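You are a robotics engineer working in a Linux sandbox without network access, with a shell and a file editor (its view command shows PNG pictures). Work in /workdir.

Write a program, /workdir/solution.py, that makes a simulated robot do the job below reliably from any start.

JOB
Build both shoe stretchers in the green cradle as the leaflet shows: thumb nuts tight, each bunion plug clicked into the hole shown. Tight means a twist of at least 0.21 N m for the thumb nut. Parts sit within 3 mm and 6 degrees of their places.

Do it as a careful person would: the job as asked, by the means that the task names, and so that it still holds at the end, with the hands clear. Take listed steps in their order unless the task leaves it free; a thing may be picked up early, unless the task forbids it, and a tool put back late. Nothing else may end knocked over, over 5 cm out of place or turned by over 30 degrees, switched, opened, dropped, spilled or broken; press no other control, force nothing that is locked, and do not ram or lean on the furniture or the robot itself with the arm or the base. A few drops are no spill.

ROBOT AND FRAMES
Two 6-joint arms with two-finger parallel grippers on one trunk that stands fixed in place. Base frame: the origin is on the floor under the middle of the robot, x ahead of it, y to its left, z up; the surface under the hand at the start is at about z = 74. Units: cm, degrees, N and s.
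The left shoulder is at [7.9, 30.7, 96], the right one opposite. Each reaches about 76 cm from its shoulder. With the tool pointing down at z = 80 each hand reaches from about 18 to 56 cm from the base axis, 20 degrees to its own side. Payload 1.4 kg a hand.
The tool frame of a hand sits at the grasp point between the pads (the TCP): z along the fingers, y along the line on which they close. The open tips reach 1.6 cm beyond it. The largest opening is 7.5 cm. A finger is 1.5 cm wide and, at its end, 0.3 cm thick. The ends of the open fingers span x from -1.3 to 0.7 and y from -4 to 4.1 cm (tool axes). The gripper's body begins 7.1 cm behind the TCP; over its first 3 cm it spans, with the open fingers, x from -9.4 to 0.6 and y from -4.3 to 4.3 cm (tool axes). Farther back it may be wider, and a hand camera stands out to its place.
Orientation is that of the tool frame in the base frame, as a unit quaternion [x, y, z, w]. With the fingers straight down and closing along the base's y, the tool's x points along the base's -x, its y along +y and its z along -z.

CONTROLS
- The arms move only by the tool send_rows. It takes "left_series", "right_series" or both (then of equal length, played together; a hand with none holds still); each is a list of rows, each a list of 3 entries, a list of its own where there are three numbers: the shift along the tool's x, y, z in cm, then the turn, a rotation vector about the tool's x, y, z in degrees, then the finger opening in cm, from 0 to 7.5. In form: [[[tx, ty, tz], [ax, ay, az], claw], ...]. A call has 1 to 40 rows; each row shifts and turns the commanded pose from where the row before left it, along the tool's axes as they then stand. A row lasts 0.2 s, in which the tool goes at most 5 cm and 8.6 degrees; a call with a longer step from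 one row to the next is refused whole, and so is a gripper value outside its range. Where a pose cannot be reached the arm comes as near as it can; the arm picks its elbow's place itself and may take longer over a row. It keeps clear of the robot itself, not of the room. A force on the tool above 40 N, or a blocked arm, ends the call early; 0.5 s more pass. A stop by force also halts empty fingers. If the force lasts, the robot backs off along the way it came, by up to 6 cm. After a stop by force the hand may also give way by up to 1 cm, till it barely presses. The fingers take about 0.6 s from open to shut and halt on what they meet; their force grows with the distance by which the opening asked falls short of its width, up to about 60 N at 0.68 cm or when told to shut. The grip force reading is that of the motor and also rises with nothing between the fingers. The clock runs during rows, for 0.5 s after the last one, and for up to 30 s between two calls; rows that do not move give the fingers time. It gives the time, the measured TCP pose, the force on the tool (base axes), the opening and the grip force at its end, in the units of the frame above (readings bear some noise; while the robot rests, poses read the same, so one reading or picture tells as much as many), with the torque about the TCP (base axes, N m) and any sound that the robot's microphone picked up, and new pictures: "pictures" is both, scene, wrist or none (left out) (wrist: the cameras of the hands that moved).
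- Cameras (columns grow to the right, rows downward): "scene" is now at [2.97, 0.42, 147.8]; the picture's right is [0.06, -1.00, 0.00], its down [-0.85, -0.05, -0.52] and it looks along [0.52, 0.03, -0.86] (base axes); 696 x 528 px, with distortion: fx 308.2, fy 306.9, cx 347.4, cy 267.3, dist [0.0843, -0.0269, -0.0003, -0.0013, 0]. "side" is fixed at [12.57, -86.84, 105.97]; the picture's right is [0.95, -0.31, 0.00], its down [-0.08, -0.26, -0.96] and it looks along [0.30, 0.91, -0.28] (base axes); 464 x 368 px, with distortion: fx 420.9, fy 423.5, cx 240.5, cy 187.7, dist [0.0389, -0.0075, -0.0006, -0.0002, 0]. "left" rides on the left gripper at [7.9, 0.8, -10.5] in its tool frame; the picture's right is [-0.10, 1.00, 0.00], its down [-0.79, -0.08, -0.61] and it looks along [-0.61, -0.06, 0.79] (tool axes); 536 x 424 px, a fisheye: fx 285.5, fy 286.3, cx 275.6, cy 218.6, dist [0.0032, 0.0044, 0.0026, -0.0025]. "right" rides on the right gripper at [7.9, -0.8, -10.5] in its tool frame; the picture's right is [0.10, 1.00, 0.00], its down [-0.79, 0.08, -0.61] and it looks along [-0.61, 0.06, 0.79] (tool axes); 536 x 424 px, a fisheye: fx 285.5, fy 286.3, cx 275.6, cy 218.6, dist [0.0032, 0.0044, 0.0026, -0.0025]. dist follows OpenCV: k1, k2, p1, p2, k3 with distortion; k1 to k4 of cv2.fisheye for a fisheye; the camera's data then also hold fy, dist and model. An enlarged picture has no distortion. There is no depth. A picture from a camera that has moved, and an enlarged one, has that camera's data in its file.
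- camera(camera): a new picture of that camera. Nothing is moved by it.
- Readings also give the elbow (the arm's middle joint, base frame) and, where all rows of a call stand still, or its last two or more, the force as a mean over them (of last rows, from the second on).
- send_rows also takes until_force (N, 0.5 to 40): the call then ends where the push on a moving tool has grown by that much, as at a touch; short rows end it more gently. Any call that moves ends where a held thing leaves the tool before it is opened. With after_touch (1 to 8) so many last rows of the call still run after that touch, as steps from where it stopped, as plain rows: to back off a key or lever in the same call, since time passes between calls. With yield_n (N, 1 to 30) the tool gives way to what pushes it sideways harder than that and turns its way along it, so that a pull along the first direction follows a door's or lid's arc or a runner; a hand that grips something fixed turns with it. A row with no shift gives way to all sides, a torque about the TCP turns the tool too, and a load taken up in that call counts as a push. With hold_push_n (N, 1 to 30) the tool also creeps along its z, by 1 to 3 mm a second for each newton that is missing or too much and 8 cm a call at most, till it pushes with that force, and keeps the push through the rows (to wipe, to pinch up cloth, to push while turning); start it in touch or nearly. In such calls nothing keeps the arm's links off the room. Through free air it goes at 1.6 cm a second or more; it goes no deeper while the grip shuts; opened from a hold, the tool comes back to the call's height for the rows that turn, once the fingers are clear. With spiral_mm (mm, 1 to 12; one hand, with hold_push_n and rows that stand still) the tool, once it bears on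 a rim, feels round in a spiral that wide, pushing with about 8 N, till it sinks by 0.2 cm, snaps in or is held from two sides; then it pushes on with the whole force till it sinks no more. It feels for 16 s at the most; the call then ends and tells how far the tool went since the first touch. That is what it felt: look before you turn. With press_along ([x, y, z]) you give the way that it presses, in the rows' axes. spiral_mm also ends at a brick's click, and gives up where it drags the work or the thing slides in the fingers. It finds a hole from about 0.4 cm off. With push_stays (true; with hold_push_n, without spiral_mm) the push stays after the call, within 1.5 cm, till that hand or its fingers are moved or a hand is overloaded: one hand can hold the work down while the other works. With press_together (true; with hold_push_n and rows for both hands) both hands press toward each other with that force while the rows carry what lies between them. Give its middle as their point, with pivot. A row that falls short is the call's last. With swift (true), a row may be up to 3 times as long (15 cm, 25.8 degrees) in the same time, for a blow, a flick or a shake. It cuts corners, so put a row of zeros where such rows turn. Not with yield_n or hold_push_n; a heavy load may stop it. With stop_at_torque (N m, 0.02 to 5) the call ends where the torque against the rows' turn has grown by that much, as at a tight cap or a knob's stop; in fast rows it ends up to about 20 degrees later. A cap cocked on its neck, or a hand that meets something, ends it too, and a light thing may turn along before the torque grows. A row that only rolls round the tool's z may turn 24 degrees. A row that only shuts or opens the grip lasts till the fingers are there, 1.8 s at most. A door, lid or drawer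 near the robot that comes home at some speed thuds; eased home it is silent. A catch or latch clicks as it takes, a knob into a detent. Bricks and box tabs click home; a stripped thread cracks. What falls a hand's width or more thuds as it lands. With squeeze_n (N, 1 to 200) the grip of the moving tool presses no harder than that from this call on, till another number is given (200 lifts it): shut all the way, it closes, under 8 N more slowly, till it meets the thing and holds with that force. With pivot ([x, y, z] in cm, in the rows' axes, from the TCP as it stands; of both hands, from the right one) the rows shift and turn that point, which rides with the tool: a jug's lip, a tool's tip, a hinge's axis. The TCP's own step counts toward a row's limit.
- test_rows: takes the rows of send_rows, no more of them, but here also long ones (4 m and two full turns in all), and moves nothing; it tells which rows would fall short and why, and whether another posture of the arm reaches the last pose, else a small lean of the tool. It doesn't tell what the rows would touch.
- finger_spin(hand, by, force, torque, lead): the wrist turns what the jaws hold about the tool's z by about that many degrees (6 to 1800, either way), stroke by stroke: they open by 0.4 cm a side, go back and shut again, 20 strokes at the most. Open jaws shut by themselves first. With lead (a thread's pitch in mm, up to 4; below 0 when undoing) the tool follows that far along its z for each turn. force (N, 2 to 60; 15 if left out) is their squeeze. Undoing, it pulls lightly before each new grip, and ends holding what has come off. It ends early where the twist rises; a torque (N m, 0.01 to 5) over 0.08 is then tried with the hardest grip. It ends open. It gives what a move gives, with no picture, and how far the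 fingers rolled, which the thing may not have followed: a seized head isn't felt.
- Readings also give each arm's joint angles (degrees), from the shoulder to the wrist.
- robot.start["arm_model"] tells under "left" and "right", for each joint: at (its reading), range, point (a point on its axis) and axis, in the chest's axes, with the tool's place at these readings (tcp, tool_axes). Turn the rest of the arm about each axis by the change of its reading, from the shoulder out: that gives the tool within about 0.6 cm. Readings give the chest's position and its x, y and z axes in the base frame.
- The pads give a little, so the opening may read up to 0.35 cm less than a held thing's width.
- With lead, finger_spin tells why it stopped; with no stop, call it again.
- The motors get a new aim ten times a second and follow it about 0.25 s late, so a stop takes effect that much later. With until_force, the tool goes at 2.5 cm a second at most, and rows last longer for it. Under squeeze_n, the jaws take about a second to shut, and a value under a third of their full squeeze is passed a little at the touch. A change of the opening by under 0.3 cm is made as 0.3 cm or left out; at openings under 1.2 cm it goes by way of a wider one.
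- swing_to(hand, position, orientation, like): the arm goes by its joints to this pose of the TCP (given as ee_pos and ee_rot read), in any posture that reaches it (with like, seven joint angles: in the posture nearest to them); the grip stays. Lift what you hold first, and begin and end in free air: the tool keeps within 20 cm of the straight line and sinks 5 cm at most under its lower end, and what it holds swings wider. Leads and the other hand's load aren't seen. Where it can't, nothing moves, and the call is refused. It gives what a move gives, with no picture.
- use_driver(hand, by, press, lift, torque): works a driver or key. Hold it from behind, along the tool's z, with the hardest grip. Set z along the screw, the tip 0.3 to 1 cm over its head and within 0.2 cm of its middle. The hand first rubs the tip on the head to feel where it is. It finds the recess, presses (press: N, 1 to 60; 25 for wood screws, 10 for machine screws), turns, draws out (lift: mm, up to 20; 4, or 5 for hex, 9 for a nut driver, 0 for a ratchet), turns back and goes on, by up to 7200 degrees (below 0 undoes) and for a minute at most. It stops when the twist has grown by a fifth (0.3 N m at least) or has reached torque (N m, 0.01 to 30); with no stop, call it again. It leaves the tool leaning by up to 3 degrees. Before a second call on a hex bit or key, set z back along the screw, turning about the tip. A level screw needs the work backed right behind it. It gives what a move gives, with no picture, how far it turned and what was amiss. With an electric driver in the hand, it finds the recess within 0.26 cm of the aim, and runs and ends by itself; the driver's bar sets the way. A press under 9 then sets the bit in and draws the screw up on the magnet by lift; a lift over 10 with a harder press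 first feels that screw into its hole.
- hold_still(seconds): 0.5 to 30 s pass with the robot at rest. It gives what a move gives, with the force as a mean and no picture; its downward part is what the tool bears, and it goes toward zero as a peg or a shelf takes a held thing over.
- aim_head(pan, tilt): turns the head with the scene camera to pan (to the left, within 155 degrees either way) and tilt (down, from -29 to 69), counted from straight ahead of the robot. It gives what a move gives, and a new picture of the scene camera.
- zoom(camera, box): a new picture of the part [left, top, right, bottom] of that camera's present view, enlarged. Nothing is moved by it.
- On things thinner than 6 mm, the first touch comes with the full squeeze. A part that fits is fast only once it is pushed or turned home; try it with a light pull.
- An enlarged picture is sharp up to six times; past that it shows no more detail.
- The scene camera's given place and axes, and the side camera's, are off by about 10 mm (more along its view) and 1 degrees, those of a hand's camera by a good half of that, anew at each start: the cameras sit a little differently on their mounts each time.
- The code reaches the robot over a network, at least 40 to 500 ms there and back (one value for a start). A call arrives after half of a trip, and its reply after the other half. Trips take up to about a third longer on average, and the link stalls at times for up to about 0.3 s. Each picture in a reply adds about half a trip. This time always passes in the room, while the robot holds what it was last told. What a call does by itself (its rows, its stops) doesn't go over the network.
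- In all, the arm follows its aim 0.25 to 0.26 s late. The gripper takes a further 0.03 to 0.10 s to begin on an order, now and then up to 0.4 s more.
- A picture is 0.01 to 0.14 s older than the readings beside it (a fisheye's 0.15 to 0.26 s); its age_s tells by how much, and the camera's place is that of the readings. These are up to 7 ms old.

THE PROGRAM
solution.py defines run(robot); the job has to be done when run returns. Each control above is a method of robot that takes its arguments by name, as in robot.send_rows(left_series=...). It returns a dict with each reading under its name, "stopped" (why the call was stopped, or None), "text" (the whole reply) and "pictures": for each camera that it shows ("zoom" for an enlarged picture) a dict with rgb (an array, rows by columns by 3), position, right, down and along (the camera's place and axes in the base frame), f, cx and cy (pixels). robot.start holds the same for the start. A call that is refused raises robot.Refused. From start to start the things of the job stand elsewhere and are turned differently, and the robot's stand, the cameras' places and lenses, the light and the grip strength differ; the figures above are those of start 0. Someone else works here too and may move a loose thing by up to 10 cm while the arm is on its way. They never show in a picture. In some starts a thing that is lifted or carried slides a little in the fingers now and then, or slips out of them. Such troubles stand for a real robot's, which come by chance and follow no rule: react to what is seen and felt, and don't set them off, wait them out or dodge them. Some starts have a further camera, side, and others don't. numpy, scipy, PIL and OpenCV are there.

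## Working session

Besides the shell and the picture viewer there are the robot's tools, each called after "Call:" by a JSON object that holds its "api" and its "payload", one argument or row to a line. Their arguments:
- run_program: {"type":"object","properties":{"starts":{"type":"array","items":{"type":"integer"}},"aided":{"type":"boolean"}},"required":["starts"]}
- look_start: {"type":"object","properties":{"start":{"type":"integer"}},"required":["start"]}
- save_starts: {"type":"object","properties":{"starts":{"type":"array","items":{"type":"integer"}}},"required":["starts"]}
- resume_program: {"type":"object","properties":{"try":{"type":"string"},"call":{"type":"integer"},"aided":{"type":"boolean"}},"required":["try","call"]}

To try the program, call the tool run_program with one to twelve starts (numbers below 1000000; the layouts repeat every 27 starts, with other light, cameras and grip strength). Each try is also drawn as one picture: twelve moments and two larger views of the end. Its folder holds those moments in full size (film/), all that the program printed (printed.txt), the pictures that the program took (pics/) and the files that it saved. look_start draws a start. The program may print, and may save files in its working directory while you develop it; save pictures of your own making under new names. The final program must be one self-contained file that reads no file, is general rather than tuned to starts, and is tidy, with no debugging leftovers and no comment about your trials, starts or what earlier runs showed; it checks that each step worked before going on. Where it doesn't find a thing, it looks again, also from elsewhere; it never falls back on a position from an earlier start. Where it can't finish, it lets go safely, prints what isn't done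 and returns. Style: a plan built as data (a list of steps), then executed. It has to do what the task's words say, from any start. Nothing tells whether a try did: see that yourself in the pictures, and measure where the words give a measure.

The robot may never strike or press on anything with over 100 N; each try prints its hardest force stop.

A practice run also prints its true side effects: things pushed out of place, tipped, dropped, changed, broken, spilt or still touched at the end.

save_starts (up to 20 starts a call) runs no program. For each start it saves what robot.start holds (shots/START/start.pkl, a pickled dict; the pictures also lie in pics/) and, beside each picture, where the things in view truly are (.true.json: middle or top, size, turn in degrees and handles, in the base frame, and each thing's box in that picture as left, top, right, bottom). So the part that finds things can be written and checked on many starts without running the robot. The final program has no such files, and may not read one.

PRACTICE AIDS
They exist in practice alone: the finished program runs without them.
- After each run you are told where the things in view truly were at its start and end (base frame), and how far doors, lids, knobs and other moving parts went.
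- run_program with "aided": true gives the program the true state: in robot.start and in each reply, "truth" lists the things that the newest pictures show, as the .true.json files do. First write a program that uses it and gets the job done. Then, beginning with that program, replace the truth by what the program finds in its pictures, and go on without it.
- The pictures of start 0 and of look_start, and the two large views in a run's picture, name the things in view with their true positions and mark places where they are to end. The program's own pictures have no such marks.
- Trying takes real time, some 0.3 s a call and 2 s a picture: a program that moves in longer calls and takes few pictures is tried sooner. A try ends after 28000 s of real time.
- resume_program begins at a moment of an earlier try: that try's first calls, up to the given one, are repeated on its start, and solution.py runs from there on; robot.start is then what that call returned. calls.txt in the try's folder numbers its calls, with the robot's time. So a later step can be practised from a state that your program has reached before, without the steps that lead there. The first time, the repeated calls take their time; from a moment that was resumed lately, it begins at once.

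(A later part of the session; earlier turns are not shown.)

```bash
cd /workdir && cat src/fit.py src/parts.py src/devarm.py dev.py
```

```text
# Weights on the step of (log R/G, log G/B, log brightness) from outside to inside an outline,
# and on the size of the brightness step whatever its sign.
STEP={'green':(-4,0,0,0),'board':(0,5,0,0),'metal':(0,-5,0,.5),'pin':(0,-4,0,1.5),'rod':(0,-3,0,0),'cedar':(4,0,0,.5),
      'beech':(2,2,0,2.5),'rack':(4,0,-1,.5),'blue':(-1.2,-1.2,0,0),'black':(0,-1,-1.3,0),'brass':(1,2.5,0,0),
      'hole':(0,0,-2,0),'rail':(0,0,0,2.5),'crease':(0,0,0,2.5),'finger':(0,0,-1.3,0)}
def tones(rgb):
    f=np.log(np.asarray(rgb,np.float32)+8)
    return np.stack([f[...,0]-f[...,1],f[...,1]-f[...,2],f.mean(-1)],-1)
def twist(x): return T_(rv(x[3:]),x[:3])
def untwist(T): return np.r_[T[:3,3],Rot.from_matrix(T[:3,:3]).as_rotvec()]
def apply(T,P): return np.asarray(P,float)@T[:3,:3].T+T[:3,3]
def outline(cam,M,shape,blockers,spacing=3.):
    """Visible edge points of a shape at pose M in the camera's frame: index, place, pixel, outward normal, kind."""
    D=inv(M)[:3,3]-shape.P; f1=(D*shape.n1).sum(1)>0; f2=(D*shape.n2).sum(1)>0
    sil=(f1!=f2)|shape.is_hole; i=np.flatnonzero(np.where(shape.is_hole,f1,sil|(f1&f2&shape.sharp)))
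    Q=apply(M,shape.P[i]); ok=Q[:,2]>1; i,Q=i[ok],Q[ok]
    u=cam.px(Q); t=cam.px(Q+shape.t[i]@M[:3,:3].T)-u; h,w=cam.rgb.shape[:2]
    ok=(u[:,0]>3)&(u[:,1]>3)&(u[:,0]<w-4)&(u[:,1]<h-4)
    if cam.model=='fisheye': ok&=np.linalg.norm(u-cam.c,axis=1)<285
    if cam.model=='radial': ok&=np.hypot(Q[:,0],Q[:,1])<1.4*Q[:,2]
    dense=np.where(shape.is_hole[i],2.,1.)
    ok&=np.diff(np.floor(np.cumsum(np.minimum(dense*np.linalg.norm(t,axis=1)/spacing,1))),prepend=0)>0
    i,Q,u,t=i[ok],Q[ok],u[ok],t[ok]
    for other,M2,grow in blockers:
        N=inv(M2); ok=~other.hides(N[:3,3],apply(N,Q),-0.02 if other is shape and M2 is M else grow); i,Q,u,t=i[ok],Q[ok],u[ok],t[ok]
    n=unit(np.c_[-t[:,1],t[:,0]]); out=np.where(shape.is_hole[i,None],shape.n2[i],shape.n1[i]+shape.n2[i])
    n*=np.where(((cam.px(Q+.01*out@M[:3,:3].T)-u)*n).sum(1)<0,-1,1)[:,None]
    return i,Q,u,n,np.where(sil[i],shape.mat[i],'crease')
def edge_peaks(cam,u,n,kind,reach,keep=4):
    """Along each normal: the offsets of the likeliest edges, and how well each suits its material."""
    k=np.arange(-reach-3,reach+4); t=np.c_[-n[:,1],n[:,0]]; prof=0
    if not hasattr(cam,'smooth'): cam.smooth=cv2.GaussianBlur(cam.rgb.astype(np.float32),(0,0),.6)
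    for side in (-1.,0.,1.):
        X=((u+side*t)[:,None]+k[None,:,None]*n[:,None]).astype(np.float32)
        prof=prof+cv2.remap(cam.smooth,X[...,0],X[...,1],cv2.INTER_LINEAR,borderMode=cv2.BORDER_REPLICATE)/3
    g=np.linalg.norm(prof[:,2:]-prof[:,:-2],axis=2); lo,mid,hi=g[:,1:-3],g[:,2:-2],g[:,3:-1]
    F=tones(prof); d=(F[:,:-6]+F[:,1:-5]-F[:,5:-1]-F[:,6:])/2
    W=np.array([STEP[m] for m in kind]); q=(d*W[:,None,:3]).sum(2)+np.abs(d[...,2])*W[:,3:]
    q=np.where((mid>lo)&(mid>=hi),np.clip(q-.1,0,1)*mid/(mid+8),0)
    pos=k[3:-3]+.5*(hi-lo)/np.maximum(2*mid-lo-hi,1e-6)
    j=np.argsort(-q,1)[:,:keep]
    return np.take_along_axis(pos,j,1),np.take_along_axis(q,j,1)
def px_jacobian(cam,Q,u,n):
    return np.stack([((cam.px(Q+1e-3*e)-u)*n).sum(1)*1e3 for e in np.eye(3)],1)
def twist_jacobian(g,Q,M):
    """Change of the edge offsets with a small motion of frame M, in M's own axes."""
    return np.c_[g@M[:3,:3],np.cross(Q-M[:3,3],g)@M[:3,:3]]
def search(J,pos,q,sigma,reach,rng):
    """The motion, within its likely range, that lays the most edge points on edges."""
    pick=rng.permutation(len(J))[:300]; J,pos,q=J[pick],pos[pick],q[pick]
    k=np.arange(-reach-1,reach+1.1,.5); mean=np.zeros(len(sigma)); L=np.diag(sigma); best=mean
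    for width in np.geomspace(max(reach/6,1.2),1.,6):
        table=(q[:,None]*np.exp(-.5*((k[None,:,None]-pos[:,None])/width)**2)).max(2); table[:,[0,-1]]=0
        X=mean+rng.standard_normal((700,len(sigma)))@L.T; X[0]=best
        at=np.clip(np.round((X@J.T+reach+1)*2),0,len(k)-1).astype(int)
        score=table[np.arange(len(J)),at].sum(1)*60/max(len(J),60)-.25*((X/sigma)**2).sum(1)
        top=X[np.argsort(-score)[:25]]; best=top[0]; mean=(top.mean(0)+best)/2
        L=np.linalg.cholesky(1.5*np.atleast_2d(np.cov(top.T))+np.diag((sigma*.03)**2))
    return best
def settle(J,pos,q,info,off,x,widths,noise):
    """Robust least squares on the edge offsets. info: the prior's weight; off: how far the estimate already is from it."""
    for width in widths:
        e=q*np.exp(-.5*((pos-(J@x)[:,None])/width)**2); w=e.sum(1); aim=(e*pos).sum(1)/(w+1e-12); w=w/(w+.15)
        H=J.T@(J*(w/noise**2)[:,None])+info; x=np.linalg.solve(H,J.T@(w*aim/noise**2)-info@off)
    return x,H,w,aim
DECK=1.36; TABLE=-0.87; LANE=6.2
TOE_HOLES=[(-5.04,3.6),(-2.44,3.1),(0.16,2.68),(1.86,2.68),(3.56,2.68)]
def bench_shape():
    s=Shape(.1).box(-15.4,15.4,-11.93,11.93,0,DECK-.02,'green').box(-17.86,17.84,-43.85,43.85,TABLE+.05,0,'board')
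    for k in (1,-1):
        y=k*LANE
        for m in (1,-1):
            s.box(5.03,11.,*sorted([y+m*2.9,y+m*3.32]),DECK-.02,DECK+.48,'rail')
            s.box(-10.81,-6.09,*sorted([y+m*1.91,y+m*2.27]),DECK-.02,DECK+.55,'rail')
            s.box(*sorted([-8.45+m*2.,-8.45+m*2.36]),y-1.91,y+1.91,DECK-.02,DECK+.55,'rail')
        s.box(-11.45,11.45,k*40.46-1.4,k*40.46+1.4,0,1.31,'rack')
        for x in (-8.98,-2.99,3.01,9.01): s.hole([x,k*40.46,1.31],.33)
    return s.done()
def spindle_shape():
    s=Shape(.05).box(3.06,11.95,-2.77,2.77,0,.52,'metal').box(2.65,4.7,-.62,.62,0,2.28,'metal').box(-10.27,-6.63,-1.75,1.75,0,2.1,'metal')
    for x,y,z0,z1 in [(6.2,2.12,.5,3.81),(6.2,-2.12,.5,3.81),(10.5,2.12,.5,3.39),(10.5,-2.12,.5,3.39),(-9.4,0,2.1,6.35),(-7.3,0,2.1,3.93)]:
        s.turned([x,y,0],[(.29,z0),(.29,z1-.15),(.2,z1)],'pin')
    s.turned([0,0,1.36],[(.33,-13.),(.33,2.65)],'rod',axis=0)
    return s.turned([0,0,1.36],[(.78,-14.98),(1.24,-14.7),(1.24,-13.31),(.78,-13.02)],'black',axis=0).done()
def toe_shape(side,wood):
    rings=[]
    for x,w,z in [(-6.65,1.36,3.6),(-3.65,1.56,3.6),(-1.43,1.77,2.68),(1.5,1.77,2.68),(3.5,1.6,2.68),(5.,1.08,2.68),(6.,.36,2.25),(6.65,-.91,1.83)]:
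        f=.5 if x>6.5 else .88
        rings.append([(x,-1.8,0),(x,w,0)]+[(x,w-f+f*np.cos(a),z-f+f*np.sin(a)) for a in np.linspace(0,np.pi/2,5)]+[(x,-1.8,z)])
    s=Shape(.05).loft(np.array(rings)*[1,side,1],wood,splits=[2])
    for i,(x,z) in enumerate(TOE_HOLES): s.hole([x,-.48*side,z],.32,slope=-.414*(i==1))
    return s.done()
def heel_shape(wood):
    f=.52; rings=[]
    for d,z in [(0,0)]+[(f-f*np.cos(a),2.8-f+f*np.sin(a)) for a in np.linspace(0,np.pi/2,4)]:
        rings.append([(3.21,d-2.7,z)]+[(-.49-(2.6-d)*np.cos(a),(2.69-d)*np.sin(a),z) for a in np.linspace(-np.pi/2,np.pi/2,17)]+[(3.21,2.7-d,z)])
    return Shape(.05).loft(rings,wood).hole([0,0,2.8],.34).hole([2.1,0,2.8],.34).done()
def nut_shape():
    return Shape(.05).turned([0,0,0],[(1.4,-.9),(1.4,.9)],'brass',n=32).hole([0,0,.9],.3).hole([0,0,-.9],.3,up=-1.).done()
def plug_shape(r,mat):
    s=Shape(.04).turned([0,0,0],[(r,0),(r,.7),(.78*r,1.15),(.3*r,1.38)],mat,n=28)
    return s.turned([0,0,0],[(.17,-.8),(.26,-.65),(.26,0)],mat,n=14).done()
def finger_shape(side):
    rings=[[(x0,y0,z),(x1,y0,z),(x1,y1,z),(x0,y1,z)] for z,x0,x1,y0,y1 in
           [(1.6,-.22,.6,.03,.23),(1.5,-.34,.7,0,.29),(-1.05,-2.5,.7,0,.73),(-4.8,-5.68,.7,.3,2.28),(-6.5,-8.,.7,.4,2.45)]]
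    return Shape(.05).loft(np.array(rings)*[1,side,1],'finger',splits=[2]).done()
def palm_shape():
    return Shape(.5).box(-9.4,.8,-5.2,5.2,-10.,-6.3,'finger').done()
import pickle
LOG=[]
def pose_of(r,h):
    return T_(Rot.from_quat(r[h+'_ee_rot']).as_matrix(),r[h+'_ee_pos'])
class Arm:
    def __init__(s,robot,h):
        s.r=robot; s.h=h; s.last=robot.start; s.cmd=pose_of(robot.start,h); s.claw=7.5
        s.k=Kin(robot.start['arm_model'][h],np.array(robot.start['chest position']))
    def rows(s,T,step=3.0,ang=6.0,n=None,claw=None):
        if claw is not None: s.claw=claw
        d=T[:3,3]-s.cmd[:3,3]; w=Rot.from_matrix(s.cmd[:3,:3].T@T[:3,:3]).as_rotvec()
        n=n or max(1,int(np.ceil(max(np.linalg.norm(d)/step,np.degrees(np.linalg.norm(w))/ang))))
        out=[]
        for i in range(n):
            out.append([(s.cmd[:3,:3].T@d/n).tolist(),np.degrees(w/n).tolist(),s.claw])
            s.cmd=T_(s.cmd[:3,:3]@rv(w/n),s.cmd[:3,3]+d/n)
        return out
    def go(s,T,tag='',still=0,kw={},**k):
        rows=s.rows(T,**k)+[[[0,0,0],[0,0,0],s.claw]]*still
        for i in range(0,len(rows),40):
            s.last=s.r.send_rows(**{s.h+'_series':rows[i:i+40]},**kw)
        s.log(tag); return s.last
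    def log(s,tag):
        M=pose_of(s.last,s.h); r=s.last; h=s.h
        LOG.append(dict(tag=tag,h=h,cmd=s.cmd.copy(),meas=M,r={k:v for k,v in r.items() if k!='pictures'}))
        if tag: print(tag,h,'cmd',np.round(s.cmd[:3,3],2),'err',np.round(M[:3,3]-s.cmd[:3,3],2),np.round(Rot.from_matrix(M[:3,:3]@s.cmd[:3,:3].T).as_rotvec(degrees=True),2),'F',r[h+'_ft_force'],r[h+'_gripper_width'],r['stopped'],r['clock'])
    def pic(s,tag,box=None,cam=None):
        r=s.r.camera(camera=cam or s.h) if box is None else s.r.zoom(camera=cam or s.h,box=box)
        p=list(r['pictures'].values())[0]
        LOG.append(dict(tag=tag,h=s.h,pic=p,box=box,cam=cam or s.h,r={k:v for k,v in s.last.items() if k!='pictures'},rr={k:v for k,v in r.items() if k!='pictures'}))
        return p
def dump():
    pickle.dump(LOG,open('log.pkl','wb'))
import sys,os,json,pickle,glob,cv2,time,numpy as np
for f in ('kin','cam','shape','fit','parts'): exec(open(f'/workdir/src/{f}.py').read())
np.set_printoptions(precision=2,suppress=True,linewidth=200)
def loadpic(f):
    p=json.load(open(f[:-4]+'.json')); p['rgb']=cv2.imread(f)[...,::-1].copy(); return p
def draw(cam,Tc,objs,sc=1):
    im=cv2.resize(cam.rgb[...,::-1],None,fx=sc,fy=sc,interpolation=cv2.INTER_CUBIC)
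    B=[(sh,inv(Tc)@T,-.02) for sh,T in objs]
    for sh,M,_ in B:
        i,Q,u,n,kind=outline(cam,M,sh,B,3./sc)
        for p,s in zip(np.round((u+.5)*sc-.5).astype(int),kind): im[p[1],p[0]]=(0,0,255) if s!='crease' else (255,255,0)
    return im
def tile(ims,cols,out='viz/m.png'):
    h=max(i.shape[0] for i in ims); w=max(i.shape[1] for i in ims); M=np.zeros(((len(ims)+cols-1)//cols*h,cols*w,3),np.uint8)
    for k,i in enumerate(ims): M[k//cols*h:k//cols*h+i.shape[0],k%cols*w:k%cols*w+i.shape[1]]=i
    cv2.imwrite(out,M)
yaw=lambda a,x,y,z=0:T_(rv([0,0,np.radians(a)]),[x,y,z])
pose_of=lambda r,h:T_(Rot.from_quat(r[h+'_ee_rot']).as_matrix(),r[h+'_ee_pos'])
```

View /workdir/start0/pics/000_scene.png

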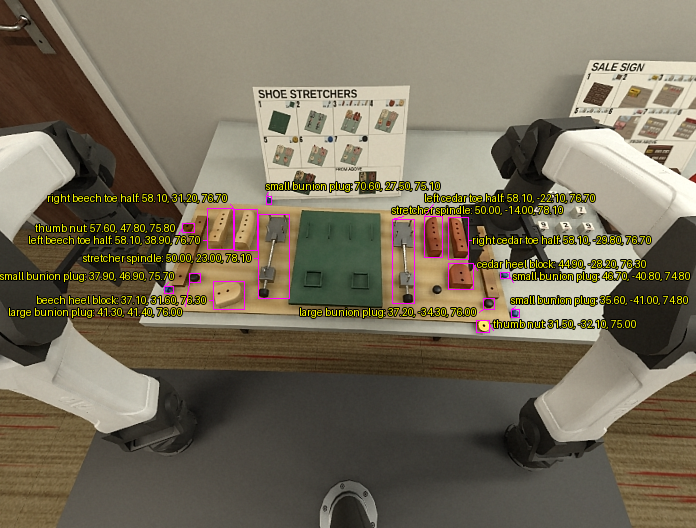

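```bash
cd /workdir && cat lst.py && python3 lst.py 0 1 2 3 4 5 6 7 8 | cut -c1-200; ls runs/002_start0 runs/002_start0/pics | head -60
```

```text
import json,glob,pickle,sys
for s in map(int,sys.argv[1:]):
    T={}
    for f in glob.glob(f'shots/{s}/pics/*.true.json'):
        for t in json.load(open(f))['things']:
            T[(t['name'],tuple(t['centre']))]=t
    st=pickle.load(open(f'shots/{s}/start.pkl','rb'))
    print('---',s,list(st['pictures']),st['left_ee_pos'],st['right_ee_pos'],st['chest position'],st['head pan, tilt'] if 'head pan, tilt' in st else '', st['pictures']['scene']['position'])
    for k,t in sorted(T.items()):
        print('  ',t['name'],t['centre'],t['size'],t['yaw'],t['tilt'],t['foot_top_z'])
--- 0 ['scene', 'right', 'left', 'side'] [29.57, 40.82, 96.33] [35.81, -26.32, 96.77] [0.01, -0.02, 95.99] [3.2, 58.8] [  2.97   0.42 147.8 ]
   beech heel block [37.1, 31.6, 76.3] [6.2, 5.4, 2.8] 113.0 0 [74.9, 77.7]
   cedar heel block [44.9, -28.2, 76.3] [6.2, 5.4, 2.8] 180.0 0 [74.9, 77.7]
   large bunion plug [37.2, -34.3, 76.0] [2.3, 2.3, 2.2] 93.0 0 [74.9, 77.1]
   large bunion plug [41.3, 41.4, 76.0] [2.3, 2.3, 2.2] -60.0 0 [74.9, 77.1]
   left beech toe half [58.1, 38.9, 76.7] [13.3, 3.6, 3.6] 0.0 0 [74.9, 78.5]
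   left cedar toe half [58.1, -22.1, 76.7] [13.3, 3.6, 3.6] 0.0 0 [74.9, 78.5]
   right beech toe half [58.1, 31.2, 76.7] [13.3, 3.6, 3.6] 0.0 0 [74.9, 78.5]
   right cedar toe half [58.1, -29.8, 76.7] [13.3, 3.6, 3.6] 0.0 0 [74.9, 78.5]
   small bunion plug [35.6, -41.0, 74.8] [1.6, 1.6, 2.2] -109.0 90 [73.7, 75.9]
   small bunion plug [37.9, 46.9, 75.7] [1.6, 1.6, 2.2] -17.0 90 [74.8, 76.6]
   small bunion plug [46.7, -40.8, 74.8] [1.6, 1.6, 2.2] -131.0 90 [74.0, 75.6]
   small bunion plug [70.6, 27.5, 75.1] [1.6, 1.6, 2.2] -8.0 154 [73.7, 76.6]
   stretcher spindle [50.0, -14.0, 78.1] [27.0, 5.6, 6.4] 0.0 0 [74.9, 81.3]
   stretcher spindle [50.0, 23.0, 78.1] [27.0, 5.6, 6.4] 0.0 0 [74.9, 81.3]
   thumb nut [31.5, -32.1, 75.0] [2.8, 2.8, 1.8] -165.0 12 [73.8, 76.3]
   thumb nut [57.6, 47.8, 75.8] [2.8, 2.8, 1.8] -92.0 0 [74.9, 76.7]
--- 1 ['scene', 'right', 'left', 'side'] [26.79, 45.43, 96.62] [25.8, -46.81, 96.73] [0.01, 0.01, 96.0] [7.7, 62.0] [  2.48   0.96 147.39]
   beech heel block [38.3, 41.1, 76.3] [6.2, 5.4, 2.8] -82.0 0 [74.9, 77.7]
   cedar heel block [46.0, -20.2, 76.3] [6.2, 5.4, 2.8] -14.0 0 [74.9, 77.7]
   large bunion plug [45.2, 34.0, 76.0] [2.3, 2.3, 2.2] -76.0 0 [74.9, 77.1]
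   large bunion plug [64.7, -34.0, 76.0] [2.3, 2.3, 2.2] 99.0 0 [74.9, 77.1]
   left beech toe half [58.1, 43.9, 76.7] [13.3, 3.6, 3.6] 0.0 0 [74.9, 78.5]
   left cedar toe half [58.1, -17.1, 76.7] [13.3, 3.6, 3.6] 0.0 0 [74.9, 78.5]
   right beech toe half [58.1, 36.2, 76.7] [13.3, 3.6, 3.6] 0.0 0 [74.9, 78.5]
   right cedar toe half [58.1, -24.8, 76.7] [13.3, 3.6, 3.6] 0.0 0 [74.9, 78.5]
   small bunion plug [40.7, -26.4, 75.7] [1.6, 1.6, 2.2] -105.0 90 [74.8, 76.6]
   small bunion plug [47.9, -26.9, 75.7] [1.6, 1.6, 2.2] -170.0 90 [74.8, 76.6]
   small bunion plug [60.9, 52.7, 75.7] [1.6, 1.6, 2.2] -150.0 90 [74.8, 76.6]
   small bunion plug [68.4, 30.5, 75.7] [1.6, 1.6, 2.2] -95.0 90 [74.8, 76.6]
   stretcher spindle [50.0, -9.0, 78.1] [27.0, 5.6, 6.4] 0.0 0 [74.9, 81.3]
   stretcher spindle [50.0, 28.0, 78.1] [27.0, 5.6, 6.4] 0.0 0 [74.9, 81.3]
   thumb nut [31.6, 38.9, 75.3] [2.8, 2.8, 1.8] 51.0 48 [73.2, 77.3]
   thumb nut [31.7, -5.7, 75.3] [2.8, 2.8, 1.8] 137.0 52 [73.3, 77.4]
--- 2 ['scene', 'right', 'left', 'side'] [25.79, 47.57, 96.73] [30.23, -13.9, 101.77] [0.0, 0.01, 96.0] [15.1, 60.2] [  2.54   1.93 147.62]
   beech heel block [42.9, 47.1, 76.3] [6.2, 5.4, 2.8] 4.0 0 [74.9, 77.7]
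   cedar heel block [44.4, -19.9, 76.3] [6.2, 5.4, 2.8] -88.0 0 [74.9, 77.7]
   large bunion plug [32.0, 58.9, 75.1] [2.3, 2.3, 2.2] 126.0 0 [74.0, 76.2]
   large bunion plug [51.1, -28.6, 76.0] [2.3, 2.3, 2.2] -156.0 0 [74.9, 77.1]
   left beech toe half [58.1, 48.9, 76.7] [13.3, 3.6, 3.6] 0.0 0 [74.9, 78.5]
   left cedar toe half [58.1, -12.1, 76.7] [13.3, 3.6, 3.6] 0.0 0 [74.9, 78.5]
   right beech toe half [58.1, 41.2, 76.7] [13.3, 3.6, 3.6] 0.0 0 [74.9, 78.5]
   right cedar toe half [58.1, -19.8, 76.7] [13.3, 3.6, 3.6] 0.0 0 [74.9, 78.5]
   small bunion plug [33.3, -12.2, 75.7] [1.6, 1.6, 2.2] 153.0 90 [74.9, 76.5]
   small bunion plug [34.2, 53.3, 75.7] [1.6, 1.6, 2.2] 63.0 90 [74.9, 76.5]
   small bunion plug [37.5, -15.5, 75.7] [1.6, 1.6, 2.2] 164.0 90 [74.9, 76.5]
   small bunion plug [40.5, 59.7, 74.8] [1.6, 1.6, 2.2] 33.0 90 [74.0, 75.6]
   stretcher spindle [50.0, 33.0, 78.1] [27.0, 5.6, 6.4] 0.0 0 [74.9, 81.3]
   stretcher spindle [53.4, -3.4, 78.1] [27.0, 5.6, 6.4] 7.0 0 [74.9, 81.3]
   thumb nut [31.7, -16.9, 75.3] [2.8, 2.8, 1.8] -25.0 54 [73.4, 77.2]
   thumb nut [53.7, 59.9, 74.9] [2.8, 2.8, 1.8] -48.0 0 [74.0, 75.8]
--- 3 ['scene', 'right', 'left', 'side'] [31.76, 10.52, 96.8] [33.86, -20.09, 96.75] [-0.0, 0.0, 96.0] [8.8, 63.6] [  2.23   1.06 147.19]
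   beech heel block [34.3, 42.0, 76.3] [6.2, 5.4, 2.8] 134.0 0 [74.9, 77.7]
   cedar heel block [32.9, -24.3, 76.3] [6.2, 5.4, 2.8] 163.0 0 [74.9, 77.7]
   large bunion plug [24.2, 34.8, 76.0] [2.3, 2.3, 2.2] 27.0 0 [74.9, 77.1]
   large bunion plug [27.7, -34.2, 76.0] [2.3, 2.3, 2.2] 3.0 0 [74.9, 77.1]
   left beech toe half [48.1, 43.9, 76.7] [13.3, 3.6, 3.6] 0.0 0 [74.9, 78.5]
   left cedar toe half [48.1, -17.1, 76.7] [13.3, 3.6, 3.6] 0.0 0 [74.9, 78.5]
   right beech toe half [48.1, 36.2, 76.7] [13.3, 3.6, 3.6] 0.0 0 [74.9, 78.5]
   right cedar toe half [48.1, -24.8, 76.7] [13.3, 3.6, 3.6] 0.0 0 [74.9, 78.5]
   small bunion plug [23.1, 40.4, 75.7] [1.6, 1.6, 2.2] -104.0 90 [74.9, 76.5]
   small bunion plug [23.9, -28.3, 75.7] [1.6, 1.6, 2.2] 9.0 90 [74.9, 76.5]
   small bunion plug [50.8, 53.1, 75.7] [1.6, 1.6, 2.2] -51.0 90 [74.9, 76.5]
   small bunion plug [53.4, -30.5, 75.7] [1.6, 1.6, 2.2] -100.0 90 [74.9, 76.5]
   stretcher spindle [40.0, -9.0, 78.1] [27.0, 5.6, 6.4] 0.0 0 [74.9, 81.3]
   stretcher spindle [40.0, 28.0, 78.1] [27.0, 5.6, 6.4] 0.0 0 [74.9, 81.3]
   thumb nut [23.7, -32.1, 75.8] [2.8, 2.8, 1.8] -88.0 0 [74.9, 76.7]
   thumb nut [33.5, 52.9, 75.8] [2.8, 2.8, 1.8] 130.0 0 [74.9, 76.7]
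--- 4 ['scene', 'right', 'left', 'side'] [23.02, 50.18, 96.52] [29.0, -42.21, 96.51] [-0.0, -0.0, 96.0] [17.7, 56.5] [  2.9    2.39 148.11]
   beech heel block [36.8, 49.0, 76.3] [6.2, 5.4, 2.8] 101.0 0 [74.9, 77.7]
   cedar heel block [35.9, -23.9, 76.3] [6.2, 5.4, 2.8] 132.0 0 [74.9, 77.7]
   large bunion plug [36.4, -6.8, 76.0] [2.3, 2.3, 2.2] -146.0 0 [74.9, 77.1]
   large bunion plug [44.4, 63.1, 76.0] [2.3, 2.3, 2.2] -18.0 0 [74.9, 77.1]
   left beech toe half [58.1, 53.9, 76.7] [13.3, 3.6, 3.6] 0.0 0 [74.9, 78.5]
   left cedar toe half [58.1, -7.1, 76.7] [13.3, 3.6, 3.6] 0.0 0 [74.9, 78.5]
   right beech toe half [58.1, 46.2, 76.7] [13.3, 3.6, 3.6] 0.0 0 [74.9, 78.5]
   right cedar toe half [58.1, -14.8, 76.7] [13.3, 3.6, 3.6] 0.0 0 [74.9, 78.5]
   small bunion plug [31.2, 43.9, 74.8] [1.6, 1.6, 2.2] 147.0 90 [74.0, 75.6]
   small bunion plug [33.1, -12.7, 75.7] [1.6, 1.6, 2.2] 46.0 90 [74.9, 76.5]
   small bunion plug [36.4, 64.5, 74.8] [1.6, 1.6, 2.2] -171.0 90 [74.0, 75.6]
   small bunion plug [43.7, -27.2, 74.8] [1.6, 1.6, 2.2] 64.0 90 [73.7, 75.9]
   stretcher spindle [50.0, 1.0, 78.1] [27.0, 5.6, 6.4] 0.0 0 [74.9, 81.3]
   stretcher spindle [50.0, 38.0, 78.1] [27.0, 5.6, 6.4] 0.0 0 [74.9, 81.3]
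   thumb nut [32.9, 59.4, 75.8] [2.8, 2.8, 1.8] 44.0 0 [74.9, 76.7]
   thumb nut [69.5, -8.5, 75.0] [2.8, 2.8, 1.8] -179.0 12 [73.9, 76.2]
--- 5 ['scene', 'right', 'left', 'side'] [33.62, 20.88, 96.69] [27.5, -44.45, 96.57] [-0.0, -0.01, 96.0] [15.7, 54.1] [  3.28   2.23 148.45]
   beech heel block [26.8, 51.8, 76.1] [6.2, 5.4, 2.8] -91.0 18 [74.0, 78.3]
   cedar heel block [35.1, -17.8, 76.3] [6.2, 5.4, 2.8] 147.0 0 [74.9, 77.7]
   large bunion plug [27.7, -7.7, 76.0] [2.3, 2.3, 2.2] -122.0 0 [74.9, 77.1]
   large bunion plug [28.2, 33.0, 76.0] [2.3, 2.3, 2.2] -159.0 0 [74.9, 77.1]
   left beech toe half [53.1, 48.9, 76.7] [13.3, 3.6, 3.6] 0.0 0 [74.9, 78.5]
   left cedar toe half [53.1, -12.1, 76.7] [13.3, 3.6, 3.6] 0.0 0 [74.9, 78.5]
   right beech toe half [53.1, 41.1, 76.7] [13.3, 3.6, 3.6] 0.0 0 [74.9, 78.5]
   right cedar toe half [53.1, -19.9, 76.7] [13.3, 3.6, 3.6] 0.0 0 [74.9, 78.5]
   small bunion plug [42.2, -21.8, 75.7] [1.6, 1.6, 2.2] -89.0 90 [74.8, 76.6]
   small bunion plug [50.7, 57.9, 75.7] [1.6, 1.6, 2.2] 172.0 90 [74.8, 76.6]
   small bunion plug [57.9, 55.3, 75.7] [1.6, 1.6, 2.2] -5.0 90 [74.8, 76.6]
   small bunion plug [58.1, -29.0, 75.7] [1.6, 1.6, 2.2] -2.0 90 [74.8, 76.6]
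   stretcher spindle [45.0, -4.0, 78.1] [27.0, 5.6, 6.4] 0.0 0 [74.9, 81.3]
   stretcher spindle [45.0, 33.0, 78.1] [27.0, 5.6, 6.4] 0.0 0 [74.9, 81.3]
   thumb nut [26.5, 41.6, 75.0] [2.8, 2.8, 1.8] -7.0 12 [73.8, 76.3]
   thumb nut [62.5, -26.1, 75.8] [2.8, 2.8, 1.8] -15.0 0 [74.9, 76.7]
--- 6 ['scene', 'right', 'left', 'side'] [33.61, 20.56, 96.76] [31.21, -11.58, 96.77] [-0.01, -0.02, 96.0] [9.0, 59.2] [  2.84   1.18 147.75]
   beech heel block [46.2, 46.3, 76.3] [6.2, 5.4, 2.8] -145.0 0 [74.9, 77.7]
   cedar heel block [44.3, -13.4, 76.3] [6.2, 5.4, 2.8] 160.0 0 [74.9, 77.7]
   large bunion plug [35.2, -7.1, 76.0] [2.3, 2.3, 2.2] -58.0 0 [74.9, 77.1]
   large bunion plug [43.9, 54.8, 76.0] [2.3, 2.3, 2.2] 62.0 0 [74.9, 77.1]
   left beech toe half [58.1, 53.9, 76.7] [13.3, 3.6, 3.6] 0.0 0 [74.9, 78.5]
   left cedar toe half [58.1, -7.1, 76.7] [13.3, 3.6, 3.6] 0.0 0 [74.9, 78.5]
   right beech toe half [58.1, 46.1, 76.7] [13.3, 3.6, 3.6] 0.0 0 [74.9, 78.5]
   right cedar toe half [58.1, -14.9, 76.7] [13.3, 3.6, 3.6] 0.0 0 [74.9, 78.5]
   small bunion plug [31.1, 38.9, 75.1] [1.6, 1.6, 2.2] 143.0 152 [73.7, 76.5]
   small bunion plug [31.3, -1.2, 74.8] [1.6, 1.6, 2.2] 157.0 90 [74.0, 75.6]
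   small bunion plug [31.7, 46.2, 74.8] [1.6, 1.6, 2.2] -145.0 90 [73.9, 75.7]
   small bunion plug [43.0, -30.6, 74.8] [1.6, 1.6, 2.2] 11.0 90 [73.9, 75.7]
   stretcher spindle [50.0, 1.0, 78.1] [27.0, 5.6, 6.4] 0.0 0 [74.9, 81.3]
   stretcher spindle [50.0, 38.0, 78.1] [27.0, 5.6, 6.4] 0.0 0 [74.9, 81.3]
   thumb nut [35.8, -20.9, 75.8] [2.8, 2.8, 1.8] 104.0 0 [74.9, 76.7]
   thumb nut [57.0, 65.0, 75.4] [2.8, 2.8, 1.8] -176.0 90 [73.6, 77.1]
--- 7 ['scene', 'right', 'left', 'side'] [22.36, 50.42, 96.62] [29.42, -41.58, 96.45] [0.0, 0.01, 95.98] [10.0, 53.4] [  3.64   1.45 148.43]
   beech heel block [45.1, 56.2, 76.3] [6.2, 5.4, 2.8] -116.0 0 [74.9, 77.7]
   cedar heel block [40.3, -2.9, 76.3] [6.2, 5.4, 2.8] -31.0 0 [74.9, 77.7]
   large bunion plug [32.2, 43.5, 75.1] [2.3, 2.3, 2.2] -177.0 0 [74.0, 76.2]
   large bunion plug [53.7, -19.4, 76.0] [2.3, 2.3, 2.2] 56.0 0 [74.9, 77.1]
   left beech toe half [58.1, 58.9, 76.7] [13.3, 3.6, 3.6] 0.0 0 [74.9, 78.5]
   left cedar toe half [58.1, -2.1, 76.7] [13.3, 3.6, 3.6] 0.0 0 [74.9, 78.5]
   right beech toe half [58.1, 51.1, 76.7] [13.3, 3.6, 3.6] 0.0 0 [74.9, 78.5]
   right cedar toe half [58.1, -9.9, 76.7] [13.3, 3.6, 3.6] 0.0 0 [74.9, 78.5]
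   small bunion plug [31.4, 50.9, 74.8] [1.6, 1.6, 2.2] 95.0 90 [74.0, 75.6]
   small bunion plug [32.9, -19.1, 75.7] [1.6, 1.6, 2.2] 55.0 90 [74.8, 76.6]
   small bunion plug [67.4, 57.6, 75.7] [1.6, 1.6, 2.2] 21.0 90 [74.8, 76.6]
   small bunion plug [67.7, 5.1, 75.7] [1.6, 1.6, 2.2] 77.0 90 [74.8, 76.6]
   stretcher spindle [50.0, 6.0, 78.1] [27.0, 5.6, 6.4] 0.0 0 [74.9, 81.3]
   stretcher spindle [50.0, 43.0, 78.1] [27.0, 5.6, 6.4] 0.0 0 [74.9, 81.3]
   thumb nut [33.8, 66.9, 75.8] [2.8, 2.8, 1.8] -129.0 0 [74.9, 76.7]
   thumb nut [69.3, -12.5, 75.3] [2.8, 2.8, 1.8] 68.0 53 [73.2, 77.4]
--- 8 ['scene', 'right', 'left', 'side'] [24.54, 48.26, 99.43] [31.67, -10.82, 96.79] [0.0, -0.0, 96.0] [17.9, 54.9] [  3.1    2.49 148.34]
   beech heel block [31.5, 46.2, 76.3] [6.2, 5.4, 2.8] 107.0 0 [74.9, 77.7]
   cedar heel block [30.8, -13.3, 76.3] [6.2, 5.4, 2.8] 155.0 0 [74.9, 77.7]
   large bunion plug [27.1, 64.3, 75.1] [2.3, 2.3, 2.2] -88.0 0 [74.0, 76.2]
   large bunion plug [52.7, -17.8, 76.0] [2.3, 2.3, 2.2] 179.0 90 [74.7, 77.4]
   left beech toe half [53.1, 53.9, 76.7] [13.3, 3.6, 3.6] 0.0 0 [74.9, 78.5]
   left cedar toe half [53.1, -7.1, 76.7] [13.3, 3.6, 3.6] 0.0 0 [74.9, 78.5]
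   right beech toe half [53.1, 46.2, 76.7] [13.3, 3.6, 3.6] 0.0 0 [74.9, 78.5]
   right cedar toe half [53.1, -14.8, 76.7] [13.3, 3.6, 3.6] 0.0 0 [74.9, 78.5]
   small bunion plug [39.7, -17.2, 75.7] [1.6, 1.6, 2.2] -161.0 90 [74.8, 76.6]
   small bunion plug [40.8, 57.5, 75.7] [1.6, 1.6, 2.2] -126.0 90 [74.8, 76.6]
   small bunion plug [40.9, -4.3, 75.7] [1.6, 1.6, 2.2] 137.0 90 [74.8, 76.6]
   small bunion plug [59.5, 59.9, 75.7] [1.6, 1.6, 2.2] -115.0 90 [74.8, 76.6]
   stretcher spindle [45.0, 1.0, 78.1] [27.0, 5.6, 6.4] 0.0 0 [74.9, 81.3]
   stretcher spindle [45.0, 38.0, 78.1] [27.0, 5.6, 6.4] 0.0 0 [74.9, 81.3]
   thumb nut [29.8, -22.6, 75.8] [2.8, 2.8, 1.8] -89.0 0 [74.9, 76.7]
   thumb nut [30.9, 56.9, 75.8] [2.8, 2.8, 1.8] 81.0 0 [74.9, 76.7]
runs/002_start0:
calls.txt
film
film.png
pics
printed.txt
solution.py

runs/002_start0/pics:
000_left.json
000_left.png
000_right.json
000_right.png
000_scene.json
000_scene.png
000_side.json
000_side.png
001_zoom.json
001_zoom.png
002_zoom.json
002_zoom.png
003_zoom.json
003_zoom.png
004_zoom.json
004_zoom.png
005_zoom.json
005_zoom.png
006_zoom.json
006_zoom.png
007_zoom.json
007_zoom.png
008_zoom.json
008_zoom.png
009_zoom.json
009_zoom.png
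010_zoom.json
010_zoom.png
011_zoom.json
011_zoom.png
012_zoom.json
012_zoom.png
```

```bash
cd /workdir && cat a2.py a3.py g5.py exp3.py; cat shots/0/pics/000_scene.true.json | head -c 1500
```

```text
from dev import *
L=pickle.load(open('runs/007_start0/log.pkl','rb')); P0,poses=pickle.load(open('mounts.pkl','rb')); O=np.array([50.53,4.5,74.9])
sp=spindle_shape(); things=[(bench_shape(),np.eye(4)),(sp,yaw(0,1,18.5)),(sp,yaw(0,1,-18.5)),(toe_shape(1,'beech'),yaw(0,7.6,34.34)),(toe_shape(-1,'beech'),yaw(0,7.6,26.6)),(toe_shape(1,'cedar'),yaw(0,7.6,-26.6)),(toe_shape(-1,'cedar'),yaw(0,7.6,-34.34))]
fg={m:finger_shape(m) for m in (1,-1)}; palm=palm_shape(); rng=np.random.default_rng(0); out=[]; ims=[]
for k,e in enumerate(L):
    if e['tag'] not in('v','loc') or 'pic' not in e: continue
    h=e['h']; G=poses[h=='right']; cam=Cam(e['pic']); Tc=cam.T.copy(); Tc[:3,3]-=O; sig=np.r_[[.8]*3,[.05]*3]
    for it,reach in enumerate((40,15,6,4,4)):
        B=[(sh,inv(Tc)@T,-.02) for sh,T in things]; Js=[];ps=[];qs=[]
        for sh,M,_ in B:
            idx,Q,u,n,kind=outline(cam,M,sh,B+[(fg[m],G@T_(None,[0,m*3.75,0]),.15) for m in fg]+[(palm,G,.1)],4.)
            if len(idx)<3: continue
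            pos,q=edge_peaks(cam,u,n,kind,reach); Js.append(-twist_jacobian(px_jacobian(cam,Q,u,n),Q,np.eye(4))); ps.append(pos); qs.append(q)
        J,pos,q=map(np.vstack,(Js,ps,qs))
        x=search(J,pos,q,sig/(1+2*it),reach,rng) if it<2 else np.zeros(6)
        x,H,w,aim=settle(J,pos,q,np.diag(sig**-2.),np.zeros(6),x,[3,2,2,1.5,1.2,1.] if it<3 else [1.]*4,2.); Tc=Tc@twist(x)
    out.append(dict(h=h,tag=e['tag'],read=cam.T,true=T_(None,O)@Tc,H=H,w=w.mean(),n=len(w),r=e['r'],cmd=L[k-1]['cmd'],G=G))
pickle.dump(out,open('a2.pkl','wb')); print(np.array([o['w'] for o in out]))
from dev import *
from scipy.optimize import least_squares
A=pickle.load(open('a2.pkl','rb')); st=pickle.load(open('shots/0/start.pkl','rb'))
for h in ('left','right'):
    K=Kin(st['arm_model'][h],np.array(st['chest position'])); D=[o for o in A if o['h']==h]; X=inv(pose_of(st,h))@Cam(st['pictures'][h]).T
    for o in D:
        o['R']=o['read']@inv(X); o['T']=o['true']@o['G']; q=np.radians(np.array(o['r'][h+'_joint angles'])[IDX]); o['q']=K.ik(o['R'],q)[0]; o['dq']=K.ik(o['T'],q)[0]-o['q']; o['lag']=K.ik(o['cmd'],q)[0]-o['q']
    for o in sorted(D[:32:2],key=lambda o:o['q'][0])+D[32:]:
        print(np.degrees(o['q']).round(0),'e',o['T'][:3,3]-o['R'][:3,3],'dq',np.degrees(o['dq']),'lag',np.degrees(o['lag']).round(1))
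from geo import *
def finger(g,m):
    s=Shape(.05); rings=[]
    for z,xf,xn,yi,yo in [(1.6,g['xf0']+.12,g['xn']-.1,.03,g['t0']-.06),(1.5,g['xf0'],g['xn'],0,g['t0']),(g['z1'],g['xf0']-(1.5-g['z1'])*g['sl'],g['xn'],0,g['t1']),(g['z2'],g['xf0']-(1.5-g['z2'])*g['sl'],g['xn'],g['i2'],g['t2']),(-6.5,-8.,g['xn'],g['i2']+.1,g['t2']+.15)]:
        rings.append([(xf,m*yi,z),(xn,m*yi,z),(xn,m*yo,z),(xf,m*yo,z)])
    return s.loft(rings,'finger',splits=[2])
F=dict(xf0=-.55,xn=.6,t0=.25,t1=.75,t2=2.3,z1=-.9,z2=-4.8,sl=.82,i2=.3)
views=[]  # cam, pose index, opening
poses=[]; sig=[]
def Xof(st,h): return inv(T_(Rot.from_quat(st[h+'_ee_rot']).as_matrix(),st[h+'_ee_pos']))@Cam(st['pictures'][h]).T
L=pickle.load(open('runs/007_start0/log.pkl','rb')); gi={}
for s in range(17):
    st=pickle.load(open(f'shots/{s}/start.pkl','rb'))
    for h in ('left','right'):
        gi[s,h]=len(poses); poses.append(inv(Xof(st,h))); sig.append([.4]*3+[.012]*3); views.append((Cam(st['pictures'][h]),gi[s,h],st[h+'_gripper_width']))
        if s<2: print(h,Xof(st,h)[:3].round(4).tolist())
for e in L:
    if e['tag']=='tips' and e['r'][e['h']+'_gripper_width']>1: views.append((Cam(e['pic']),gi[0,e['h']],e['r'][e['h']+'_gripper_width']))
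    if e['tag']=='side':
        r=e['r']; c=Cam(e['pic']); views.append((c,len(poses),r['left_gripper_width'])); poses.append(inv(c.T)@T_(Rot.from_quat(r['left_ee_rot']).as_matrix(),r['left_ee_pos'])); sig.append([.8]*3+[.04]*3)
P0=list(poses); sig=np.array(sig); keys=list(F); nk=len(keys); F0=dict(F); rng=np.random.default_rng(0)
def coll(v,S,reach):
    cam,pi,w=v; B=[(S[m],poses[pi]@T_(None,[0,m*w/2,0]),-.02) for m in (1,-1)]; out=[]
    for m,(sh,M,_) in zip((1,-1),B):
        idx,Q,u,n,kind=outline(cam,M,sh,B,3.); k=(kind=='finger')&(sh.P[idx,2]>-4.8); idx,Q,u,n,kind=idx[k],Q[k],u[k],n[k],kind[k]
        if cam.c[0]!=0 and len(idx):
            if pi>=34: kind=np.array(['grey']*len(idx))
            pos,q=edge_peaks(cam,u,n,kind,reach); gr=px_jacobian(cam,Q,u,n); out.append((m,idx,M,gr,twist_jacobian(gr,Q,poses[pi]),pos,q))
    return out
STEP['grey']=(3,-3,-1,0)
S={m:finger(F,m).done() for m in (1,-1)}
for pi in range(len(poses)):
  for reach in (60,20) if pi>=34 else (25,8):
    v=[v for v in views if v[1]==pi][0]; o=coll(v,S,reach); J,pos,q=[np.vstack([e[k] for e in o]) for k in (4,5,6)]
    sg=sig[pi]*(1 if reach in(60,25) else .4)
    x=search(J,pos,q,sg,reach,rng); x=settle(J,pos,q,np.diag(sig[pi]**-2.),untwist(inv(P0[pi])@poses[pi]),x,[4,3,2],3.)[0]; poses[pi]=poses[pi]@twist(x)
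for reach,wd in [(14,6),(10,4),(8,3),(6,2),(5,1.5),(4,1.2),(4,1.),(4,1.)]:
    S={m:finger(F,m).done() for m in (1,-1)}; dV={m:np.array([(finger({**F,k:F[k]+1e-3},m).V-S[m].V)*1e3 for k in keys]) for m in S}; Js=[];P=[];Qs=[]
    for v in views:
        for m,idx,M,gr,Jt,pos,q in coll(v,S,reach):
            sh=S[m]; J=np.zeros((len(idx),nk+6*len(poses))); d=dV[m][:,sh.a[idx]]*(1-sh.frac[idx])+dV[m][:,sh.b[idx]]*sh.frac[idx]
            J[:,:nk]=np.einsum('kij,ij->ik',d,gr@M[:3,:3]); J[:,nk+6*v[1]:nk+6*v[1]+6]=Jt; Js.append(J);P.append(pos);Qs.append(q)
    off=np.r_[[F[k]-F0[k] for k in keys],np.concatenate([untwist(inv(a)@b) for a,b in zip(P0,poses)])]
    x,H,w,aim=settle(np.vstack(Js),np.vstack(P),np.vstack(Qs),np.diag(np.r_[[.3]*nk,sig.ravel()]**-2.),off,np.zeros(len(off)),[wd]*4,2.)
    for j,k in enumerate(keys): F[k]+=x[j]
    poses=[T@twist(x[nk+6*i:nk+6*i+6]) for i,T in enumerate(poses)]
    print(round(w.mean(),3),round(float(np.sqrt((w*(aim-np.vstack(Js)@x)**2).sum()/w.sum())),3),end='; ')
print({k:round(float(v),3) for k,v in F.items()}); E=np.array([untwist(inv(a)@b) for a,b in zip(P0,poses)])*np.r_[1,1,1,[57.3]*3]
print(E[:34:2].mean(0),E[1:34:2].mean(0),E[:34].std(0)); print(E[:2],E[6:7],E[34:])
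tile([draw(v[0],np.eye(4),[(S[m],poses[v[1]]@T_(None,[0,m*v[2]/2,0])) for m in S]) for v in [views[k] for k in (34,35,36,40,41,42)]],3)
pickle.dump((P0,poses),open('mounts.pkl','wb'))
def run(robot):
    A={h:Arm(robot,h) for h in ('left','right')}; rng=np.random.default_rng(1)
    sc=Cam(robot.start['pictures']['scene'])
    A['right'].go(T_(toolR(0,0),[25,-50,97])); A['left'].go(T_(toolR(0,0),[25,55,100]))
    for h,s in (('left',1),('right',-1)):
        a=A[h]; n=0
        def ok(T):
            q=np.radians(np.array(a.last[h+'_joint angles'])[IDX]); T0=a.cmd
            for t in np.linspace(.1,1,10):
                U=T_(T0[:3,:3]@rv(t*Rot.from_matrix(T0[:3,:3].T@T[:3,:3]).as_rotvec()),T0[:3,3]*(1-t)+t*T[:3,3])
                q,e=a.k.ik(U,q)
                if e>.01 or (np.minimum(q-a.k.lim[:,0],a.k.lim[:,1]-q)<.08).any() or q[2]<.35: return False
            return True
        while n<32:
            p=[rng.uniform(30,62),4.5+s*rng.uniform(-8,38),rng.uniform(86,91)]
            T=T_(toolR(np.degrees(np.arctan2(p[1]-30*s,p[0]-6))+rng.uniform(-1,1)*(90 if n%2 else 30),rng.uniform(-25,45)),p)
            if not ok(T): continue
            a.go(T); a.pic('v'); n+=1
        T=T_(toolR(0,20),[48,4.5+14*s,87]); U=T.copy(); U[2,3]=90
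        print(ok(U)); a.go(U); a.go(T); a.pic('loc')
        for ax in range(3):
            for sg in (1,-1):
                U=T.copy(); U[ax,3]+=1.5*sg; a.go(U); a.go(T); a.pic('loc')
        a.go(T_(toolR(0,0),[40,4.5+s*12,92]))
        for c in (7.5,4,2,0):
            a.go(a.cmd,claw=c,still=3); a.pic('tips',[176,120,376,320])
        if h=='left':
            for P,zd,sp in [([34,3,108],[.2,-1,0],0),([34,3,108],[.2,-1,0],90),([34,3,108],[.2,-1,0],45)]:
                e=unit(sc.T[:3,3]-P); z=unit(np.array(zd)-e*(e@zd)); y=e; Rm=np.c_[np.cross(y,z),y,z]@rv([0,0,np.radians(sp)])
                for Rr in (Rm,Rm@rv([0,0,np.pi])):
                    if ok(T_(Rr,P)):
                        a.go(T_(Rr,P),claw=2,still=3); u=sc.proj(np.array(P)-3*Rr[:,2]); a.pic('side',[u[0]-58,u[1]-44,u[0]+58,u[1]+44],cam='scene'); print('side',sp); break
            a.go(T_(toolR(0,0),[35,20,98]))
        a.go(T_(toolR(0,0),[25,55*s,100]),claw=7.5)
    dump()
{"time_s": 0.0, "things": [{"name": "stretcher spindle", "centre": [50.0, 23.0, 78.1], "size": [27.0, 5.6, 6.4], "yaw": 0.0, "tilt": 0, "foot_top_z": [74.9, 81.3], "box": [258, 214, 289, 298]}, {"name": "left beech toe half", "centre": [58.1, 38.9, 76.7], "size": [13.3, 3.6, 3.6], "yaw": 0.0, "tilt": 0, "foot_top_z": [74.9, 78.5], "box": [207, 208, 233, 249]}, {"name": "right beech toe half", "centre": [58.1, 31.2, 76.7], "size": [13.3, 3.6, 3.6], "yaw": 0.0, "tilt": 0, "foot_top_z": [74.9, 78.5], "box": [234, 209, 257, 250]}, {"name": "beech heel block", "centre": [37.1, 31.6, 76.3], "size": [6.2, 5.4, 2.8], "yaw": 113.0, "tilt": 0, "foot_top_z": [74.9, 77.7], "box": [213, 281, 244, 309]}, {"name": "stretcher spindle", "centre": [50.0, -14.0, 78.1], "size": [27.0, 5.6, 6.4], "yaw": 0.0, "tilt": 0, "foot_top_z": [74.9, 81.3], "box":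 [392, 219, 414, 303]}, {"name": "left cedar toe half", "centre": [58.1, -22.1, 76.7], "size": [13.3, 3.6, 3.6], "yaw": 0.0, "tilt": 0, "foot_top_z": [74.9, 78.5], "box": [424, 216, 442, 257]}, {"name": "right cedar toe half", "centre": [58.1, -29.8, 76.7], "size": [13.3, 3.6, 3.6], "yaw": 0.0, "tilt": 0, "foot_top_z": [74.9, 78.5], "box": [448, 217, 468, 259]}, {"name": "cedar heel block", "centre": [44.9, -28.2, 76.3], "size": [6.2, 5.4, 2.8], "yaw": 180.0, "tilt": 0, "foot_top_z": [74.9, 77.7], "box": [448, 263, 473, 289]}, {"name": "thumb nut", "centre": [57.6, 47.8, 75.8], "size": [2.8, 2.8, 1.8], "yaw": -92.0, "tilt": 0, "foot_top_z": [74.9, 
```

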